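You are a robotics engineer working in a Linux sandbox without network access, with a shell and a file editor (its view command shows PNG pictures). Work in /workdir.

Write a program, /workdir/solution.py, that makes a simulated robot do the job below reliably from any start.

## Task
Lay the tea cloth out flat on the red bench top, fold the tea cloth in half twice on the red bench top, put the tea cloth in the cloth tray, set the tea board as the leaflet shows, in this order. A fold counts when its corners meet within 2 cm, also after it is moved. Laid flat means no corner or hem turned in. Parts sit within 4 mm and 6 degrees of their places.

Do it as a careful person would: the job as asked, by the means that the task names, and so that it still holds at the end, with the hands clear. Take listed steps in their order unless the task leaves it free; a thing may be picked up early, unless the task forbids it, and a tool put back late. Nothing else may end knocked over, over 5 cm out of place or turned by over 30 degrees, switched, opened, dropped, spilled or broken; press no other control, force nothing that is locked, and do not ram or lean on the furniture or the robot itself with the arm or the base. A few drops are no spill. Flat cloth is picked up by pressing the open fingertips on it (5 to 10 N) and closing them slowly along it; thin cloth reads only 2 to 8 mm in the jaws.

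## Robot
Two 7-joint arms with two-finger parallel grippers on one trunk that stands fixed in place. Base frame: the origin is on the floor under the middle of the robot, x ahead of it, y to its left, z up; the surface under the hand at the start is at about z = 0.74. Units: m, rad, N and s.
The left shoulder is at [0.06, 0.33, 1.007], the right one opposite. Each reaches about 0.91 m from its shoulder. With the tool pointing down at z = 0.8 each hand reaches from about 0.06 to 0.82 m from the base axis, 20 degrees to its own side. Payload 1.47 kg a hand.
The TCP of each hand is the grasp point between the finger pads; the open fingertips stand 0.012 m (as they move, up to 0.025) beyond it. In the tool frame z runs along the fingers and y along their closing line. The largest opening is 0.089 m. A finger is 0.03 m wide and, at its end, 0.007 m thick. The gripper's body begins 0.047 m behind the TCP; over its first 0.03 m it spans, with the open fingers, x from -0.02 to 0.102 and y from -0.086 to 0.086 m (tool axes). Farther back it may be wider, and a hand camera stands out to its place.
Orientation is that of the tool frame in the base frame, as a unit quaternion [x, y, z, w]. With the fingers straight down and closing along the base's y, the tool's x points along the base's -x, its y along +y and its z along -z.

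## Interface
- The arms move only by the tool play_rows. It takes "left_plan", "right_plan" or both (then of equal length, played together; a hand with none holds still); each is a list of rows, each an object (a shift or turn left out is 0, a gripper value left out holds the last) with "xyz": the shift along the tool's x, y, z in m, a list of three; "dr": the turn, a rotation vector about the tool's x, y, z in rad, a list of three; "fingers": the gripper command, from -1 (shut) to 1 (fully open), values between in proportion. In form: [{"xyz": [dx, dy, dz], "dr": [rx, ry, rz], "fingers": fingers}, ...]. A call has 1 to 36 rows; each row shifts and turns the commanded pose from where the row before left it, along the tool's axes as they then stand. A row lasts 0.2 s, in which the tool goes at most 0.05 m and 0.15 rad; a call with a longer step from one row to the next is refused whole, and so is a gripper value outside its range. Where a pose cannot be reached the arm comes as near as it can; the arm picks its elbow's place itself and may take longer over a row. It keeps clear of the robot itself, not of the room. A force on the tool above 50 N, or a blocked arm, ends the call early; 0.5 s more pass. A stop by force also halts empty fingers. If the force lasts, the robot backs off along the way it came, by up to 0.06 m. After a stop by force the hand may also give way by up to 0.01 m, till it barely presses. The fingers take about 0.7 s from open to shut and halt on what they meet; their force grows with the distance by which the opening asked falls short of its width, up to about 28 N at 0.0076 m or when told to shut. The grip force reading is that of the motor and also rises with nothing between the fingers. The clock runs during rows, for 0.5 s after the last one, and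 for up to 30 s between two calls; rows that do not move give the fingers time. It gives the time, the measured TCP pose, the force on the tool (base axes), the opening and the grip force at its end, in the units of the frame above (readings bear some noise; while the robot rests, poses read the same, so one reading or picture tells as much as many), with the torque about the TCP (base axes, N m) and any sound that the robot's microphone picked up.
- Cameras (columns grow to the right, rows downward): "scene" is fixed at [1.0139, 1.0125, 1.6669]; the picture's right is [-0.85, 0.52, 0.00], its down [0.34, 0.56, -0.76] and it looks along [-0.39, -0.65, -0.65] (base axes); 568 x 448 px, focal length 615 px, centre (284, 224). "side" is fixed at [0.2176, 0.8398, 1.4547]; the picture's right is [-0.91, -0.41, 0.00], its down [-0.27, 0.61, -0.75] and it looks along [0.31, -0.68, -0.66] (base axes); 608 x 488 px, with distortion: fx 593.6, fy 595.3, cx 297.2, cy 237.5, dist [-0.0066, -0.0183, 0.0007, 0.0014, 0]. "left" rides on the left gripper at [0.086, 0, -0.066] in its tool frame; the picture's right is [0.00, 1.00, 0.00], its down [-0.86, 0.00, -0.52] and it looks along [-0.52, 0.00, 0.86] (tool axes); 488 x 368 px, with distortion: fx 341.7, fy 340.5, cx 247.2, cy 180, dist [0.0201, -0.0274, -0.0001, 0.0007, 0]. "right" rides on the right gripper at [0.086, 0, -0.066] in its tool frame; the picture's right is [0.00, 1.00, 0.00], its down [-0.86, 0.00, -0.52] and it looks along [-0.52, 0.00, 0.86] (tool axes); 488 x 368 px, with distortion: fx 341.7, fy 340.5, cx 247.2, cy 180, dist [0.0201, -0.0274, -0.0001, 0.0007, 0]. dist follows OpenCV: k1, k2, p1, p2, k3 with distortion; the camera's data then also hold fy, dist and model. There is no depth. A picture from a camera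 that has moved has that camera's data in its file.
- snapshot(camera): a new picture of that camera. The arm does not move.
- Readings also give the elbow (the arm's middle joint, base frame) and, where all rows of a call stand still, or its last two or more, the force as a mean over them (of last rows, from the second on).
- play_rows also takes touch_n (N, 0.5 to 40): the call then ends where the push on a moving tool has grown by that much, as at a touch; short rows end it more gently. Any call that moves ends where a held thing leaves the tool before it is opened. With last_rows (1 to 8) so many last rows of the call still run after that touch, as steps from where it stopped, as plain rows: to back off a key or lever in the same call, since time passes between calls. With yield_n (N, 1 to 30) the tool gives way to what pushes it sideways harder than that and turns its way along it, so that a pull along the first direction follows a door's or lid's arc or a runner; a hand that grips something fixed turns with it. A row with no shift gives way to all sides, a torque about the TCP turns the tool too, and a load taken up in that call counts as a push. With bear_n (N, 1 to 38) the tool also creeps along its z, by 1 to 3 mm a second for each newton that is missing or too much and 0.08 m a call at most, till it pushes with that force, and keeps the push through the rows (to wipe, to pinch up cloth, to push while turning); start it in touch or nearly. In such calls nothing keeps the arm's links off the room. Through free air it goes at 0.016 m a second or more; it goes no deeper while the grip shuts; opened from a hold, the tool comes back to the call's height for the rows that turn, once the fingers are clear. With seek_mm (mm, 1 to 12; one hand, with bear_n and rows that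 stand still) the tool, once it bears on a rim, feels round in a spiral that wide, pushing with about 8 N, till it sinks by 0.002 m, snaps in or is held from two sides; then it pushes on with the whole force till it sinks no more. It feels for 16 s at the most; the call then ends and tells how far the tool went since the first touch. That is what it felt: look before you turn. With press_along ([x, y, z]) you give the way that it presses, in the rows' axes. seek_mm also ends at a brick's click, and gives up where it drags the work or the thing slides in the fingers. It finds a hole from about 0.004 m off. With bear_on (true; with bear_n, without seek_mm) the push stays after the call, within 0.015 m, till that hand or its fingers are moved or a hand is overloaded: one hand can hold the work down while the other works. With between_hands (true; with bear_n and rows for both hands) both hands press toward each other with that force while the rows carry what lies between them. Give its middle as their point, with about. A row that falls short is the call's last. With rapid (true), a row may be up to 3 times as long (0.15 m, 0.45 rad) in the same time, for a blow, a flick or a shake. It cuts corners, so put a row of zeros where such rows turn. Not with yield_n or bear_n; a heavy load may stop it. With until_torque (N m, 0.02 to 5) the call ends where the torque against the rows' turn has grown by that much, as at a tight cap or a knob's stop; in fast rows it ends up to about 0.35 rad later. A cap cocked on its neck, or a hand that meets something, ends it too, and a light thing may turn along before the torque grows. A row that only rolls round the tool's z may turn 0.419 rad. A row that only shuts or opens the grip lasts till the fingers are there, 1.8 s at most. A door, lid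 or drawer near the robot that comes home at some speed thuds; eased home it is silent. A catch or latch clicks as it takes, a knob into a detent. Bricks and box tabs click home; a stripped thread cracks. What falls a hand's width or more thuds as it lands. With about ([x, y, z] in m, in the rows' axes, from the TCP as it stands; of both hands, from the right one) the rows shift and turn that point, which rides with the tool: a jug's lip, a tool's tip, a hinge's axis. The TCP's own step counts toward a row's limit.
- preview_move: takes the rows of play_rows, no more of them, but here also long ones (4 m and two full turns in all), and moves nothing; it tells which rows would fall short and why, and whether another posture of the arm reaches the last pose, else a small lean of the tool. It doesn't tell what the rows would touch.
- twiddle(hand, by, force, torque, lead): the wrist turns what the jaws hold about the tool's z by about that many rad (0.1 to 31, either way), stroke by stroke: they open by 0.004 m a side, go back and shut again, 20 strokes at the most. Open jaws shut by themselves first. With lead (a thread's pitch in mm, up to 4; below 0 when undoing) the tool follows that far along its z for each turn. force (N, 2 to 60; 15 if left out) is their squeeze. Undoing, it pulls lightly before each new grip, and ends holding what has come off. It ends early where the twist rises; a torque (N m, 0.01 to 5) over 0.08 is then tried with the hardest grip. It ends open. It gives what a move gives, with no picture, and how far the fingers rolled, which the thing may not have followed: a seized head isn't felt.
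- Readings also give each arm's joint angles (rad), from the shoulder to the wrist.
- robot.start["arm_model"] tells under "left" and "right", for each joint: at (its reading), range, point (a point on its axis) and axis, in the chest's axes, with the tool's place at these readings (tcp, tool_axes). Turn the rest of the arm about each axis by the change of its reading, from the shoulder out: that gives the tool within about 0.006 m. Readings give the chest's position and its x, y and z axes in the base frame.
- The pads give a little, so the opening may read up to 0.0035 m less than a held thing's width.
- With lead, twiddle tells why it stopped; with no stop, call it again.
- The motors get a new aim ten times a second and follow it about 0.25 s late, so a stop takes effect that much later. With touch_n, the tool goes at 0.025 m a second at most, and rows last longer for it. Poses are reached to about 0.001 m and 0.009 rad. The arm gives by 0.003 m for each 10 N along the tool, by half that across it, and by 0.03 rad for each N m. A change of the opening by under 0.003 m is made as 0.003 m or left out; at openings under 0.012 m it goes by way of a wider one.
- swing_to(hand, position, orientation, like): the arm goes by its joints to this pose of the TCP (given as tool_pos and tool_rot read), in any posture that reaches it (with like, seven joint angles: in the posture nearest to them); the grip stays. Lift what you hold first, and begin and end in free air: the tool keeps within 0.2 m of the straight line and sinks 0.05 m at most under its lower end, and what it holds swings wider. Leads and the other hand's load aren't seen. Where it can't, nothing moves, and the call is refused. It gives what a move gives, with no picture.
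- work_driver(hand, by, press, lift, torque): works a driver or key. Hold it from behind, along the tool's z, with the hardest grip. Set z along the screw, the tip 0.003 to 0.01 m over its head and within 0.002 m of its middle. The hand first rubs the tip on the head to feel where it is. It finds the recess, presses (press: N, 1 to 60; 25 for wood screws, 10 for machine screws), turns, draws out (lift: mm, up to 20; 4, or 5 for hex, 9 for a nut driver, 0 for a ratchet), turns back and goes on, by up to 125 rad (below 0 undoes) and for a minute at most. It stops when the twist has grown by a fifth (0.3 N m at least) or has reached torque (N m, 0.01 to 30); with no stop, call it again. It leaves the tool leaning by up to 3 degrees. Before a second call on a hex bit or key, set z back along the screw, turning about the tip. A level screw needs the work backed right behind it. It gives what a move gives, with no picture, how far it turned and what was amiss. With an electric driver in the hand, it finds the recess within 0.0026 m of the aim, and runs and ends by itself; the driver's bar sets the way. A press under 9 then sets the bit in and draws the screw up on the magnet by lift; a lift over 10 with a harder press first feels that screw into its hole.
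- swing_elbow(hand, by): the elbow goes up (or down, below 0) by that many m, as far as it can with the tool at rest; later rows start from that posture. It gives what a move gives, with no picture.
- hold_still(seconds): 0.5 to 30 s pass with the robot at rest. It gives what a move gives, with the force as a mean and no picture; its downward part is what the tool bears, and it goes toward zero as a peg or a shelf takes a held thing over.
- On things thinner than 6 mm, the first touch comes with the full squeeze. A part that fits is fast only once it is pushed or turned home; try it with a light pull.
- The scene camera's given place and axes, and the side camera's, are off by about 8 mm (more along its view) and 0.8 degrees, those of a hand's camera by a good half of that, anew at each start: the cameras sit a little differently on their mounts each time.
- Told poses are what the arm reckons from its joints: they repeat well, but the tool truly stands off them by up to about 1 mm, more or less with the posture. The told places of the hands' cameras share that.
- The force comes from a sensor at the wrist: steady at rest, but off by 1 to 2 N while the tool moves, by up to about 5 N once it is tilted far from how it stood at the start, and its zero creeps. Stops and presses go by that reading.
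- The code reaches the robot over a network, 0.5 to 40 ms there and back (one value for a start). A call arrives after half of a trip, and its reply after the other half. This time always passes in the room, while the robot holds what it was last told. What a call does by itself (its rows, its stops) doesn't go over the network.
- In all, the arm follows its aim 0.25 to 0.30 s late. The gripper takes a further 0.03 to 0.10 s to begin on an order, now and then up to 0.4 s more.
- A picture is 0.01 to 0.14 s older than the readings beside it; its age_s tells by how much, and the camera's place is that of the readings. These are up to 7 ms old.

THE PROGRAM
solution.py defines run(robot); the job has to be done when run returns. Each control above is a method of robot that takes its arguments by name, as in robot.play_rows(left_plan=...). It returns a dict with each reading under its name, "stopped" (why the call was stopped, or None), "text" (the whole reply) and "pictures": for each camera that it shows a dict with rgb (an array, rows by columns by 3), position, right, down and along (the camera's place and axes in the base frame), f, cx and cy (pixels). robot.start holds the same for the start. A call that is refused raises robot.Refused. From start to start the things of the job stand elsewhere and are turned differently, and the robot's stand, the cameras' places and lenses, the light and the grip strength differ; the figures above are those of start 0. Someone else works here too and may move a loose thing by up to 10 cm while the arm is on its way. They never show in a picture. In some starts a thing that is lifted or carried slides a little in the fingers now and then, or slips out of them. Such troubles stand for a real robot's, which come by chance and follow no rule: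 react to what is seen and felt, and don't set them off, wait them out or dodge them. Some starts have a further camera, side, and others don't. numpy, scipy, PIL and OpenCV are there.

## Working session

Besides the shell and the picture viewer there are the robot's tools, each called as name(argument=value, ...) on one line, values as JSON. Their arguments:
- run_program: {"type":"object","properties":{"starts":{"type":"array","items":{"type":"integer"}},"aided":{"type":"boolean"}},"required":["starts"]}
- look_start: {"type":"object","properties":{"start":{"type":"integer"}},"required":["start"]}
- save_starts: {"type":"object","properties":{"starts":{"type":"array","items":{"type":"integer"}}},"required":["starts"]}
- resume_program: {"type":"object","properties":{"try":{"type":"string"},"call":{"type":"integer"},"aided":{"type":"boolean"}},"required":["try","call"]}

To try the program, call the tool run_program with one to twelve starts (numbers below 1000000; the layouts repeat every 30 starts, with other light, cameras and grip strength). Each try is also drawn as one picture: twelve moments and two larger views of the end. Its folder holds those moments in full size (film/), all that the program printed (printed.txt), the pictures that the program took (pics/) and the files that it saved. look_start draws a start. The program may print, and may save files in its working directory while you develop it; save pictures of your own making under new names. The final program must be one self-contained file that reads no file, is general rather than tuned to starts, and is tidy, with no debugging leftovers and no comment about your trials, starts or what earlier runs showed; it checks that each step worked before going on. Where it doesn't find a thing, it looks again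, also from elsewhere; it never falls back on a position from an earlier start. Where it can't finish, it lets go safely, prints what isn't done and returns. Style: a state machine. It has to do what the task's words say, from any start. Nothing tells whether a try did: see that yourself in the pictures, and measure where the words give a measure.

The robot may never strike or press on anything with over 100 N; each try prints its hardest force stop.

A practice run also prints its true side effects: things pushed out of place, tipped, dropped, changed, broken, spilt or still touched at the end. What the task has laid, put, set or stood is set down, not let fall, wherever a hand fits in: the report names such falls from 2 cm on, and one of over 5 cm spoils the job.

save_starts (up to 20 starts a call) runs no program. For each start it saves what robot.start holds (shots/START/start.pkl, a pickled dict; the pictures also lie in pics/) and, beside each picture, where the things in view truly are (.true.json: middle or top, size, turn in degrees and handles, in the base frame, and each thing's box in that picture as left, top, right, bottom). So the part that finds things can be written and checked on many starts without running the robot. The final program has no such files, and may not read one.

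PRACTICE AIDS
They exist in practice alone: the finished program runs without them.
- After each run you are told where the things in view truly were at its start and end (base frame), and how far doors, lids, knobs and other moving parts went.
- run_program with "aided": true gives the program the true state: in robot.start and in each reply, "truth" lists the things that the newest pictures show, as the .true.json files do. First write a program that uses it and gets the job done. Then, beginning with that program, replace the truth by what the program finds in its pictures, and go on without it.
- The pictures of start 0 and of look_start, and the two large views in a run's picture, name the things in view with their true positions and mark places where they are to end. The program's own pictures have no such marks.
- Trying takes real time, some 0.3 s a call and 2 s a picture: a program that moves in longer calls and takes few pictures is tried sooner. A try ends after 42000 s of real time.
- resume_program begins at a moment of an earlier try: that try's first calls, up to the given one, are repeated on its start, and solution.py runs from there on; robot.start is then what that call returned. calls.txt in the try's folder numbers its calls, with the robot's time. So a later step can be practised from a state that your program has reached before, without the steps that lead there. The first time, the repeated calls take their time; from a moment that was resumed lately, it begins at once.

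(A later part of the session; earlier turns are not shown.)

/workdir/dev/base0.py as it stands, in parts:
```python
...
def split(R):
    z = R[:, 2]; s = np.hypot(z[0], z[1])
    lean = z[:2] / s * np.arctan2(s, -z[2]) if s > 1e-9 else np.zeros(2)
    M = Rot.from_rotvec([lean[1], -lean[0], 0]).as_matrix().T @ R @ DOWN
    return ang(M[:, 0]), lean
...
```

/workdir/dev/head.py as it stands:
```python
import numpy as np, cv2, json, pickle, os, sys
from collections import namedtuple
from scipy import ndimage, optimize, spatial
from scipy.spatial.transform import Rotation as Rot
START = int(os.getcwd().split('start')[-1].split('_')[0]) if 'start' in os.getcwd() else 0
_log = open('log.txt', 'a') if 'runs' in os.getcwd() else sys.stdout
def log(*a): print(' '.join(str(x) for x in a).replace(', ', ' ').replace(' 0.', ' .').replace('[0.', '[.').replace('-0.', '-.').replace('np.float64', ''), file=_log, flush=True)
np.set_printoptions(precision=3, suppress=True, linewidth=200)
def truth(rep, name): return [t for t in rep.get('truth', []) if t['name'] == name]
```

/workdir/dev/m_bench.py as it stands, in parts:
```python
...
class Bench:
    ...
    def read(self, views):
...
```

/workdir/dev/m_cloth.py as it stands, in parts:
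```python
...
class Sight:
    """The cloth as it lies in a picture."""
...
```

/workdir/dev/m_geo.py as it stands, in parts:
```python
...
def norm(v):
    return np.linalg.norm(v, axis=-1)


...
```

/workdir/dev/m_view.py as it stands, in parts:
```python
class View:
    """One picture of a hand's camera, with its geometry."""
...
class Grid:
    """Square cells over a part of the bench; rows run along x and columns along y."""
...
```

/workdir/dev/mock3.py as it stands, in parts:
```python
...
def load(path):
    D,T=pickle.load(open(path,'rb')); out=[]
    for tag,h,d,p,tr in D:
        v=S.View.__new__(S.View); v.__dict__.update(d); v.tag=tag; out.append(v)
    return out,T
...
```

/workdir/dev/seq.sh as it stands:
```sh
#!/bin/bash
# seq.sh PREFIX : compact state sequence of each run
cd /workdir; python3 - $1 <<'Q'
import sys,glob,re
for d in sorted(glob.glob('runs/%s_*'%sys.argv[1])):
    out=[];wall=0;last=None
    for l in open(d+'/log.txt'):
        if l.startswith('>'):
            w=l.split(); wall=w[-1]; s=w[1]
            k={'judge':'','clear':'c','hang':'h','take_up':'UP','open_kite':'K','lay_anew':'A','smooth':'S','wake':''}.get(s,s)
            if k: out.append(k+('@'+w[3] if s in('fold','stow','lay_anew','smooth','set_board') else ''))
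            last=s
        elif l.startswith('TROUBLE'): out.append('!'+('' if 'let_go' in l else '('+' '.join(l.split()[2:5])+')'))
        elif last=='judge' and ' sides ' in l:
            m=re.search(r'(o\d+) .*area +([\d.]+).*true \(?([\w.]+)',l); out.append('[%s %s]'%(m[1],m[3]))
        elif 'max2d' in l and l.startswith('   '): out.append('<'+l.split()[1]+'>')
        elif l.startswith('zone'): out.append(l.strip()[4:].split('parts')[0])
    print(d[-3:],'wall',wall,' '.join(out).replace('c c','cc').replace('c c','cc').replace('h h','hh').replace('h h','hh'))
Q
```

```bash
cd /workdir; bash dev/seq.sh 075 | cut -c1-1500
```

```text
180 wall 1497  [.525 .   ] near .325 far .82  cc !(grip on the) survey ccccc [o1 0.29] UP hh K [o4 0.78] A@262 [o5 0.92] S@281 [o6 0.98] fold@301 <22> stow@342 <22> <28> survey set_board@389
181 wall 2338  [.48 .  ] near .275 far .795  ccccccc shift_heap survey cc [o2 0.16] <116> UP hhhhh K [o5 0.82] S@369 [o6 0.98] S@389 [o7 0.95] A@409 [o8 0.93] S@428 [o9 0.93] S@448 [o10 0.99] fold@468 <21> stow@509 <21> <7> survey set_board@551
182 wall 2000  [.485 .   ] near .175 far .75  cccccc shift_heap survey c [o2 0.17] UP hhhh K [o5 0.79] A@309 [o6 0.95] S@328 [o7 0.98] S@348 [o8 1.0] fold@368 <13> stow@409 <13> <8> survey set_board@451
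183 wall 4840  [ .46  -.145] near .275 far .645  ccccccc [o1 0.21] UP hhhh K [o4 0.75] A@294 [o5 0.77] A@313 [o6 0.84] S@332 [o7 0.95] S@352 [o8 0.98] A@372 !(left hand fell) [o9 0.5] UP hh K K K [o16 0.48] A@539 !(left hand fell) ! ! ! [o17 0.21] UP hh K K !(move was stopped:) [o22 0.46] A@677 [o23 0.47] UP hh K K K K K
185 wall 2608  [.48 .  ] near .275 far .78  cccccc !(grip on the) survey cccc [o1 0.3] UP hh K [o4 0.8] S@283 [o5 0.93] S@303 [o6 0.99] fold@323 !(folds are not) [o11 0.31] UP hhh K [o14 0.93] S@508 [o15 0.99] fold@528 <25> stow@569 <25> <18> survey set_board@611
191 wall 2499  [ .52 -.05] near .32 far .8049999999999999  ccccccc [o1 0.23] UP hhh K [o4 0.6] A@250 [o5 0.94] S@269 [o6 0.91] S@289 [o7 0.96] A@309 [o8 0.94] S@328 [o9 0.9] S@348 [o10 0.91] A@368 !(left hand fell) ! ! ! !(left hand fell) ! ! ! survey c [o11 0.91] S@410 [o12 0.92] S@430 [o13 0.96] UP hh K [o16 0.94] S@549 [o17 0.92] S@569 [o18 0.93] A@589 [o19 0.88] S@608 [o20 0.96] S@628 [o21 0.92] A@648 [o22 0.9] S@667
195 wall 1829  [.39 .03] near .17 far .61  ccccccccc [o1 0.19] UP hh K [o4 0.77] A@251 [o5 0.85] S@270 [o6 0.94] S@290 [o7 0.9] A@310 [o8 0.81] S@329 [o9 0.94] S@349 [o10 1.0] fold@369 <13> stow@410 <13> <14> survey set_board@452
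198 wall 4389  [ .54  -.055] near .375 far .845  cccccc [o1 0.24] UP hhh K [o4 0.59] A@249 [o5 0.91] S@268 [o6 0.94] S@288 [o7 0.98] fold@308 !(left hand fell) ! ! ! [o8 0.5] A@330 [o9 0.96] S@349 [o10 0.99] S@369 [o11 0.97] A@389 [o12 0.94] S@408 [o13 0.97] S@428 [o14 0.98] A@448 [o15 0.89] S@467 [o16 0.88] S@487 [o17 0.99] UP hh K K !(left hand fell) ! ! ! [o21 0.38] UP hh K !(right hand fell) [o22 0.24] UP hh K K K K K K K
199 wall 5892  [ .525 -.08 ] near .325 far .89  cccccc [o1 0.21] UP hhhh K !(move was stopped:) [o3 0.38] UP hhh K K [o8 0.69] A@401 [o9 0.89] S@420 [o10 0.89] S@440 [o11 0.96] A@460 [o12 0.82] S@479 [o13 0.92] S@499 [o14 0.96] A@519 [o15 0.82] S@538 [o16 0.94] S@558 [o17 0.98] fold@578 !(short side was) [o22 0.3] UP hhhh K [o25 0.92] S@791 [o26 0.94] S@811 !(left hand fell) ! ! ! [o27 0.97] A@837 [o28 0.92] S@856 [o29 0.94] S@876 [o30 0.91] A@896 !(left hand fell) [o31 0.5] UP hh K !(move was stopped:) ! ! [o33 0.4] UP hhhhhhhh K [o36 0.57] A@1294 [o37 0.88] S@1313
206 wall 5219  [ .48  -.095] near .27 far .715  ccccccccc [o1 0.19] UP hh K K K [o8 0.68] A@299 [o9 0.85] S@318 [o10 0.87] A@338 !(left hand fell) [o11 0.67] A@354 [o12 0.63] UP hh K K K K K K [o25 0.58] A@585 [o26 0.77] A@604 !(left hand fell) [o27 0.22] UP hhhhh K [o30 0.68] A@814 [o31 0.8] S@833 [o32 0.87] A@853 [o33 0.91] S@872 [o34 0.98] fold@892 !(folds are not) [o39 0.31] UP hh K
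207 wall 3368  [ .425 -.02 ] near .225 far .65  ccccccc [o1 0.28] UP hh K [o4 0.76] A@220 [o5 0.87] S@239 [o6 0.88] S@259 [o7 0.98] A@279 [o8 0.83] S@298 [o9 0.93] S@318 [o10 0.97] A@338 [o11 0.92] S@357 [o12 0.95] S@377 [o13 0.95] UP hh K K K K K K K K K K
209 wall 2750  [ .475 -.125] near .27 far .795  cccccc [o1 0.25] UP hhh K K K K K K K K K K K
```

```bash
cd /workdir; cat dev/zoom.py; cat > dev/tuck.py <<'Q'
import sys,glob,pickle,re,numpy as np
exec(open('/workdir/dev/head.py').read()); 
for m in ('m_geo','m_arm','m_view','m_bench','m_parts','m_cloth'): exec(open('/workdir/dev/%s.py'%m).read())
for d in sorted(glob.glob('/workdir/runs/%s_*'%sys.argv[1])):
    if len(sys.argv)>2 and d[-3:] not in sys.argv[2:]: continue
    print('==',d[-3:]); nt=0; st=None; line=''
    for l in open(d+'/log.txt'):
        if l.startswith('>'): st=l.split()[1]; line+={'take_up':' UP','open_kite':' K','lay_anew':' A','smooth':' S','fold':' F'}.get(st,'')
        if l.startswith('votes'):
            nt+=1; C=pickle.load(open(d+'/tip%d.pkl'%nt,'rb'))[2]
            if C is not None: line+=' h%d'%np.argmax(C[:,2])+('*' if C[:,2].max()>1.12 else '')+'v%d'%np.argmin(C[:,2])
        m=re.match(r'  o(\d+) sides',l)
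        if m and st=='judge':
            vd,low,t=pickle.load(open(d+'/sight%02d.pkl'%int(m[1]),'rb'))
            if not t or t[0]['lies_open']<0.8: continue
            v=View.__new__(View); v.__dict__.update(vd); G=Grid(low,low+0.6,0.0015)
            s=Sight(v,G,np.ones(G.shape,bool),0.002); C=np.array(t[0]['own_corners'])
            line+=' o'+m[1]+'['+' '.join('%d'%(1000*norm(s.tips-c[:2]).min())+('^%d'%(1000*(c[2]-.74)) if c[2]>.7435 else '') for c in C)+']'
    print(line)
Q
python3 dev/tuck.py 075 | cut -c1-900
```

```text
import sys,pickle,glob; sys.path.insert(0,'/workdir'); sys.path.insert(0,'/workdir/dev')
from solution import *; from mont import mont
F=[];L=[]
for a in sys.argv[2:]:
    r,n=a.split(':'); p,s=r.split('.'); d=glob.glob('/workdir/runs/%s_start%s*'%(p,s))[0]
    for k in n.split(','):
        D,low,t=pickle.load(open(d+'/sight%02d.pkl'%int(k),'rb')); v=View.__new__(View); v.__dict__.update(D); C=np.array(t[0]['own_corners'])
        i=np.argmin([norm(C[j]-C[j-1])+norm(C[j]-C[j-3]) for j in range(4)]); G=Grid(C[i,:2]-.05,C[i,:2]+.05,.0004)
        px=v.project(np.dstack([G.points(),np.full(G.shape,.742)])).astype(np.float32); im=cv2.remap(v.rgb,px,None,cv2.INTER_CUBIC)[::-1,::-1,::-1].copy()
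        im=np.clip(im*(220/np.percentile(im,99)),0,255).astype(np.uint8); cv2.circle(im,(125,125),3,(0,255,255),1); F.append(im); L.append('%s o%s c%d z%.0f top%.0f'%(s,k,i,1000*(C[i,2]-.74),1000*(t[0]['top_z']-.74)))
mont(F,'/workdir/view/a.png',int(sys.argv[1]),1,L)
== 180
 UP h2v3 h3*v1 K A o5[6 5 0 6] S o6[4 3 2 6] F
== 181
 UP h3v0 h1v2 h2v0 h1v3 h3*v1 K o5[2 5 3^9 33^20] S o6[4 3 2^7 7^13] S o7[4 3 2^7 3^14] A o8[6 16 3^5 5^13] S o9[2 8 4^5 3^10] S o10[3 2 4^5 2^8] F
== 182
 UP h3v2 h1*v3 h0v1 h1*v3 K A o6[1 4 1 2] S o7[1 3 3 2] S o8[1 1 3 2] F
== 183
 UP h3v1 h2v0 h3v1 h1*v3 K A A o6[7 9^7 2 11^4] S o7[7 0 7 5^4] S o8[8 1 1^4 4^4] A UP h2v0 h0*v2 K K K A UP h2v0 h0*v2 K K A UP h3v2 h2*v0 K K K K K
== 185
 UP h2v1 h1*v3 K o4[2^5 17 8 1^6] S o5[5^4 9 6^4 2^5] S o6[2^6 7 2 4^4] F UP h1v2 h3v0 h0*v2 K o14[13^13 2^6 1 3] S o15[5^10 3^5 1 4] F
== 191
 UP h2v1 h1v3 h2*v0 K A o5[2 30 3^11 0^4] S o6[3 44 2^7 7] S o7[4 40 3^6 2] A o8[7 41 1^6 2^5] S o9[3 43 1^6 7^5] S o10[4 44 0^6 6^5] A o11[5 42 1^6 6^5] S o12[1 44 1^5 7^5] S o13[38 72 1^5 1^5] UP h2v0 h0*v2 K o16[3^14 38 2^5 2^4] S o17[1 47 2 7^6] S o18[0 45 3 4^5] A o19[1 41 13 7] S o20[4 33 5 4] S o21[1 48 4 5] A o22[15 34 2 6] S
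== 195
 UP h3v1 h1*v3 K A o5[3^6 21 5 7] S o6[2^5 30 4 1] S o7[1^4 15 2 6] A o8[12^4 4 3 14] S o9[1^5 2^10 4^4 2] S o10[2^5 2^10 2 1] F
== 198
 UP h2v1 h1v3 h1v3 K A o5[165 8^7 1 139] S o6[1^5 10^10 0 5] S o7[2^5 8^14 2 0] F A o9[2 16^30 2 1] S o10[1^4 27^21 4 4] S o11[1^4 32^14 2 5] A o12[2^4 29^16 2 17] S o13[1^4 32^15 3 3] S o14[0 34^15 2 2] A o15[27 31^16 5 19] S o16[9 35^15 3 4] S o17[5 33^15 2 1] UP h0v2 h2*v0 K K UP h2v0 h0*v2 K UP h0v2 h2*v0 K K K K K K K
== 199
 UP h3v1 h1v3 h3v1 h1*v3 K UP h1v0 h0v2 h2*v0 K K A o9[0 1 20 5^7] S o10[11 2 10 1^10] S o11[3 3 4 2^10] A o12[2 2 22 11^4] S o13[6 1 6 4^7] S o14[4 4 3 2^9] A o15[3 3 15^11 11^7] S o16[4 0 2 4^12] S o17[1 0 2 4^12] F UP h1v3 h1v3 h1v3 h3v1 K o25[2 33 4^5 8^7] S o26[2 30 4^5 5^10] S o27[2 30 4 2^10] A o28[0 28 2 1^9] S o29[4 32 1 5^10] S o30[3 33 1 3^10] A UP h2v0 h1*v3 K UP h3v2 h1v3 h3v2 h1*v3 h0v2 h1v3 h0v2 h2v0 K A o37[6 26 4^4 13^6] S
== 206
 UP h3v1 h1*v3 K K K A o9[59^10 3 0 5^7] S o10[16^12 2 7^4 2^7] A A UP h3v1 h1*v3 K K K K K K A A UP h2v0 h3v1 h2v3 h3v1 h1*v3 K A o31[40^25 8 6 5] S o32[38^16 5 4^6 5^4] A o33[15^21 7 5 1] S o34[8^17 5^4 4 1^4] F UP h3v0 h0*v2 K
== 207
 UP h2v0 h0*v2 K A o5[26 1 3^6 1] S o6[6 2 11^4 2] S o7[2 3 4^5 2] A o8[26 2 2^6 6] S o9[4 3 6^5 15] S o10[4 5 3^6 6] A o11[6 0 4^5 16] S o12[5 4 3^4 23] S o13[5 3 5^4 21] UP h0v2 h2*v0 K K K K K K K K K K
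== 209
 UP h2v0 h0v2 h2*v0 K K K K K K K K K K K
```

```bash
cd /workdir; cat dev/pics.sh; bash dev/pics.sh 6 0.62 075.209:2-7 075.207:14-19 075.206:13-18 075.198:23-28; grep -A12 -m2 'open_kite' runs/075_start209/log.txt | cut -c1-200 | head -24
```

```text
#!/bin/bash
# pics.sh cols scale RUN:first-last ... : montage of o*.png
cd /workdir; python3 - "$@" <<'Q'
import sys,glob,os,numpy as np; sys.path.insert(0,'/workdir/dev'); from mont import mont
cols=int(sys.argv[1]); F=[];L=[]
for a in sys.argv[3:]:
    r,n=a.split(':'); p,s=r.split('.'); d=glob.glob('runs/%s_start%s*'%(p,s))[0]; N=[]
    for x in n.split(','):
        x=[int(y) for y in x.split('-')]; N+=range(x[0],x[-1]+1)
    for k in N:
        f=d+'/o%02d.png'%k
        if os.path.exists(f): F.append(f); L.append('%s o%d'%(s,k))
mont(F,'view/a.png',cols,float(sys.argv[2]),L)
Q
> open_kite call 210 t 307.3 wall 782
  o2 sides [317 123 329 128] area .388 cuts [50 11  5  5] dent 41 true (0.4 array([143 231 154 235]) array([367 129]))
   held | l [ .526 -.149  .759] w0.0041 
stretch .23173585257328064 .2637406195877241
  o3 sides [128 279 128 288] area .329 cuts [50 12 50 50] dent 52 true (0.38 array([123 170 192 240]) array([345  50]))
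> open_kite call 232 t 364.0 wall 1035
  o4 sides [329 156 330 111] area .389 cuts [14 23 11  7] dent 57 true (0.4 array([188 193 211 214]) array([378 137]))
   held | l [ .515 -.128  .759] w0.0068 
stretch .2382770808769051 .28851716795103755
  o5 sides [129 302 126 318] area .316 cuts [50 50 50 50] dent 58 true (0.33 array([144 169 213 249]) array([367  38]))
> open_kite call 254 t 418.3 wall 1234
  o6 sides [203 173 271 213] area .396 cuts [15 -3 50  5] dent 45 true (0.41 array([169 223 239 221]) array([376 185]))
   held | l [ .542 -.091  .76 ] w0.0041 
stretch .2782512732668224 .31925381830827704
  o7 sides [158 317 165 238] area .420 cuts [11  9  5 50] dent 49 true (0.44 array([162 230 198 253]) array([361  73]))
> open_kite call 276 t 474.2 wall 1417
  o8 sides [250 194 285 192] area .424 cuts [ 7  4 29  7] dent 53 true (0.44 array([199 217 222 209]) array([389 163]))
   held | l [ .556 -.1    .76 ] w0.0036 
```

View /workdir/view/a.png

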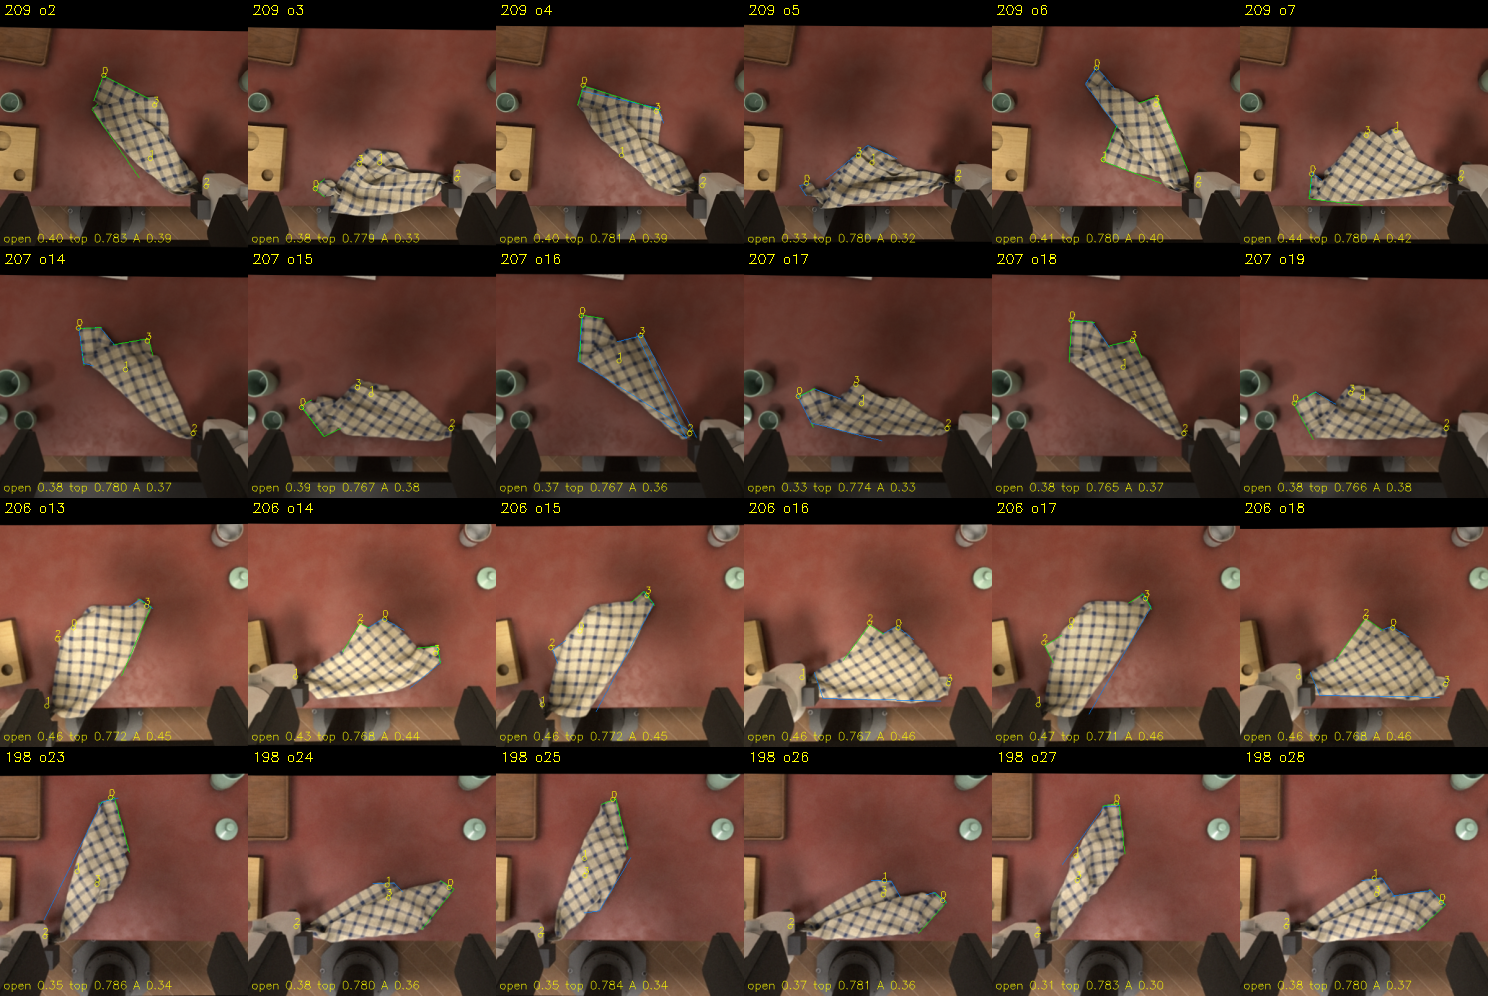

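```bash
cd /workdir; for s in 180 181 182 185 195 199 206; do echo "== $s"; awk '/^> fold/{p=1} /^> (judge|survey|set_board)/{p=0} p' runs/075_start$s/log.txt | grep -v '^> \|loose\|^ \[\|stow yaw' | sed 's/ true .*//; s/cuts.*dent/dent/; s/max3d [0-9]*//' | cut -c1-150; done
```

```text
== 180
   held | l [.518 .132 .746] w0.0024 | r [ .517 -.133  .747] w0.0024 
  o7 sides [146 299 152 289] area .506 dent 14
   ridge | l [ .464 -.064  .766] w0.0024 
raised max2d 297  [[-10 145 4] [9 -148 2] [8 -147 1] [-7 149 2]] top .823
   side | r [ .437 -.131  .764] w0.0024 
  o9 sides [148 278 147 296] area .490 dent 15
chord .06274453557224409 depth .01870358929630168 length .29065179899275567
  o10 sides [157 147 144 148] area .259 dent 1
      max2d 22  [[4 4 3] [-3 0 5] [-6 -11 7] [6 7 2]] top .76
  o11 sides [158 148 144 147] area .260 dent 1
      max2d 22  [[4 4 3] [-3 0 5] [-6 -11 7] [6 7 2]] top .76
   held | l [.425 .09  .757] w0.0067 
over tray max2d 28  [[11 10 9] [2 4 11] [-2 -7 13] [-11 -7 7]] top .786
  o12 sides [137 161 148 145] area .254 dent 5
      max2d 28  [[10 10 8] [2 4 10] [-1 -7 13] [-11 -8 7]] top .772
== 181
   held | l [.502 .127 .747] w0.0023 | r [ .496 -.145  .747] w0.0023 
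  o11 sides [147 298 150 290] area .504 dent 14
   ridge | l [ .45  -.064  .765] w0.0023 
raised max2d 296  [[6 -145 1] [-9 144 1] [-7 148 1] [10 -148 1]] top .824
   side | r [ .425 -.133  .764] w0.0023 
  o13 sides [148 276 144 291] area .481 dent 12
chord .06495769621381595 depth .0201801332535112 length .2887427968656998
  o14 sides [160 147 146 148] area .262 dent 1
      max2d 21  [[-8 -3 8] [6 5 2] [8 7 1] [-6 -9 12]] top .76
  o15 sides [160 146 146 148] area .262 dent 1
      max2d 21  [[-8 -3 8] [6 5 2] [8 7 1] [-6 -9 12]] top .76
   held | l [.41  .075 .759] w0.0081 
over tray max2d 7  [[-3 1 15] [1 0 8] [2 2 6] [1 -5 18]] top .783
  o16 sides [152 123 144 116] area .206 dent 7
      max2d 7  [[-4 1 14] [1 0 8] [2 2 6] [0 -5 17]] top .78
== 182
   held | l [.495 .144 .746] w0.0025 | r [ .489 -.128  .747] w0.0025 
  o9 sides [147 298 151 292] area .509 dent 14
   ridge | l [ .448 -.067  .766] w0.0025 
raised max2d 298  [[-8 147 1] [10 -149 6] [5 -146 6] [-8 148 3]] top .824
   side | r [ .422 -.135  .764] w0.0025 
  o11 sides [147 274 147 297] area .485 dent 12
chord .06553617387617502 depth .015374456428335567 length .2864356781313198
  o12 sides [149 144 145 149] area .252 dent 2
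      max2d 13  [[2 3 1] [-2 -8 9] [-3 1 8] [2 5 2]] top .763
  o13 sides [149 144 146 148] area .252 dent 2
      max2d 13  [[2 3 1] [-2 -8 9] [-3 1 8] [2 5 2]] top .763
   held | l [.414 .081 .759] w0.0059 
over tray max2d 8  [[0 2 6] [-4 -3 13] [1 3 13] [2 0 8]] top .786
  o14 sides [148 149 153 131] area .245 dent 3
      max2d 8  [[0 2 6] [-3 -4 13] [1 3 13] [2 0 8]] top .775
== 185
   held | l [.507 .103 .746] w0.0024 | r [ .554 -.16   .746] w0.0024 
  o7 sides [151 299 150 291] area .515 dent 15
   ridge | l [ .447 -.063  .766] w0.0024 
raised max2d 296  [[3 -146 6] [11 -148 1] [-6 148 1] [-7 147 4]] top .824
   side | r [ .422 -.13   .765] w0.002 
  o9 sides [151 279 147 292] area .496 dent 15
chord .06415547200739882 depth .0226345434882626 length .29335031183943183
  o10 sides [199 164 153 152] area .306 dent 12
TROUBLE the folds are not clean [.347 .068 .989] [ .401 -.459  1.081]
   held | l [.477 .151 .747] w0.0024 | r [ .495 -.119  .746] w0.0024 
  o16 sides [149 300 151 292] area .515 dent 14
   ridge | l [ .449 -.065  .765] w0.0024 
raised max2d 297  [[-7 150 1] [-9 144 10] [6 -148 4] [9 -146 3]] top .825
   side | r [ .424 -.132  .765] w0.0024 
  o18 sides [148 271 149 301] area .492 dent 13
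chord .06900753820822886 depth .008513308267094639 length .2788431436829029
  o19 sides [150 148 145 145] area .253 dent 1
      max2d 25  [[3 9 1] [1 6 4] [-2 1 4] [-3 -15 5]] top .764
  o20 sides [149 148 145 145] area .253 dent 1
      max2d 25  [[3 9 1] [1 6 4] [-2 1 4] [-3 -15 5]] top .764
   held | l [.412 .087 .759] w0.0071 
over tray max2d 18  [[0 5 6] [3 5 8] [-1 3 9] [-1 -13 11]] top .783
  o21 sides [123 155 130 145] area .221 dent 5
      max2d 18  [[-1 5 6] [2 6 8] [-1 3 9] [-1 -12 10]] top .777
== 195
   held | l [.4   .167 .747] w0.0025 | r [ .417 -.101  .748] w0.0025 
  o11 sides [149 301 150 293] area .514 dent 15
   ridge | l [ .391 -.034  .765] w0.0025 
raised max2d 298  [[-12 148 8] [10 -148 9] [10 -148 1] [-8 148 1]] top .825
   side | r [ .365 -.101  .764] w0.0029 
  o13 sides [148 282 148 302] area .497 dent 20
chord .062266698152453566 depth .020417665732955288 length .2930464460792891
  o14 sides [156 146 146 151] area .261 dent 2
      max2d 13  [[4 1 3] [-3 4 1] [-6 -6 6] [6 0 1]] top .764
  o15 sides [155 146 147 151] area .260 dent 2
      max2d 13  [[4 1 3] [-3 4 1] [-6 -6 6] [6 0 1]] top .764
   held | l [.35  .122 .759] w0.0065 
over tray max2d 14  [[1 -2 8] [1 8 9] [-1 0 11] [0 -6 6]] top .781
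  o16 sides [157 150 149 135] area .254 dent 4
      max2d 14  [[1 -1 8] [1 8 9] [-2 0 11] [1 -6 6]] top .768
== 199
   held | l [.504 .047 .745] w0.0024 | r [ .521 -.223  .747] w0.0024 
  o18 sides [298 149 290 148] area .507 dent 8
   ridge | l [ .464 -.143  .765] w0.0024 
raised max2d 299  [[10 -148 2] [-11 147 2] [-9 150 2] [12 -148 1]] top .825
   side | r [ .439 -.211  .766] w0.0016 
raised max2d 299  [[9 -149 2] [-12 147 2] [-10 150 2] [15 -148 1]] top .825
   side | r [ .438 -.211  .76 ] w0.0012 
raised max2d 299  [[9 -149 2] [-13 147 2] [-11 150 2] [14 -148 1]] top .825
   side | r [ .439 -.211  .77 ] w0.0 
TROUBLE the short side was not taken whole [ .461 -.126  .809] [ .438 -.265  .786]
== 206
   held | l [.451 .061 .746] w0.0024 | r [ .455 -.209  .747] w0.0024 
  o35 sides [149 301 151 293] area .517 dent 12
   ridge | l [ .449 -.157  .765] w0.0024 
raised max2d 296  [[-7 148 1] [-12 147 3] [7 -146 4] [10 -148 1]] top .824
   side | r [ .424 -.225  .765] w0.0024 
  o37 sides [150 274 148 297] area .494 dent 13
chord .0584547744599446 depth .01882862182328081 length .28971613765622384
  o38 sides [160 187 153 166] area .308 dent 16
TROUBLE the folds are not clean [ .343 -.028  .99 ] [ .401 -.549  1.078]
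straighten left [-.037  .105  .276]
```

```bash
cd /workdir; bash dev/pics.sh 4 0.85 075.185:7-10 075.206:35-38 075.199:18-21 075.182:9-12; grep -h 'o10 sides\|o38 sides' runs/075_start185/log.txt runs/075_start206/log.txt | cut -c1-200; grep -h -A1 loose runs/075_start{180,182,185,199,206}/log.txt | tr -d '\n' | sed 's/loose/\n/g; s/--//g' | cut -c1-120
```

```text
  o10 sides [199 164 153 152] area .306 cuts [50  1  1  4] dent 12 true (0.31 array([ 13 163 164   3]) array([ 12 165]))
  o10 sides [269 256 292 288] area .880 cuts [50  4  8  4] dent 20 true (0.87 array([240 280 292 291]) array([391 388]))
  o38 sides [160 187 153 166] area .308 cuts [11  1 -1  3] dent 16 true (0.31 array([149   5  16 135]) array([ 20 149]))

 [[ .353 -.148] [ .355  .15 ]] off [[-2.994 -.626]
 [[ .365 -.152] [ .359  .139]] off [[ 11.661  -3.845]
 [[ .338 -.151] [ .341  .147]] off [[-3.465 -3.696]
 [[ .347 -.151] [ .346  .136]] off [[  9.201   .669]
 [[ .338 -.148] [ .338  .149]] off [[-3.427 -.88 ]
 [[ .348 -.156] [ .343  .138]] off [[ 10.804  -7.218]
 [[ .34  -.15 ] [ .338  .15 ]] off [[-1.264 -2.361]
 [[ .345 -.142] [ .342  .137]] off [[  4.868   8.19 ]
 [[ .354 -.228] [ .353  .07 ]] off [[-1.777 -.705]
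 [[ .34  -.244] [ .336  .054]] off [[-.916 -1.207]
 [[ .357 -.248] [ .339  .041]] off [[ 16.961  -4.338]
```

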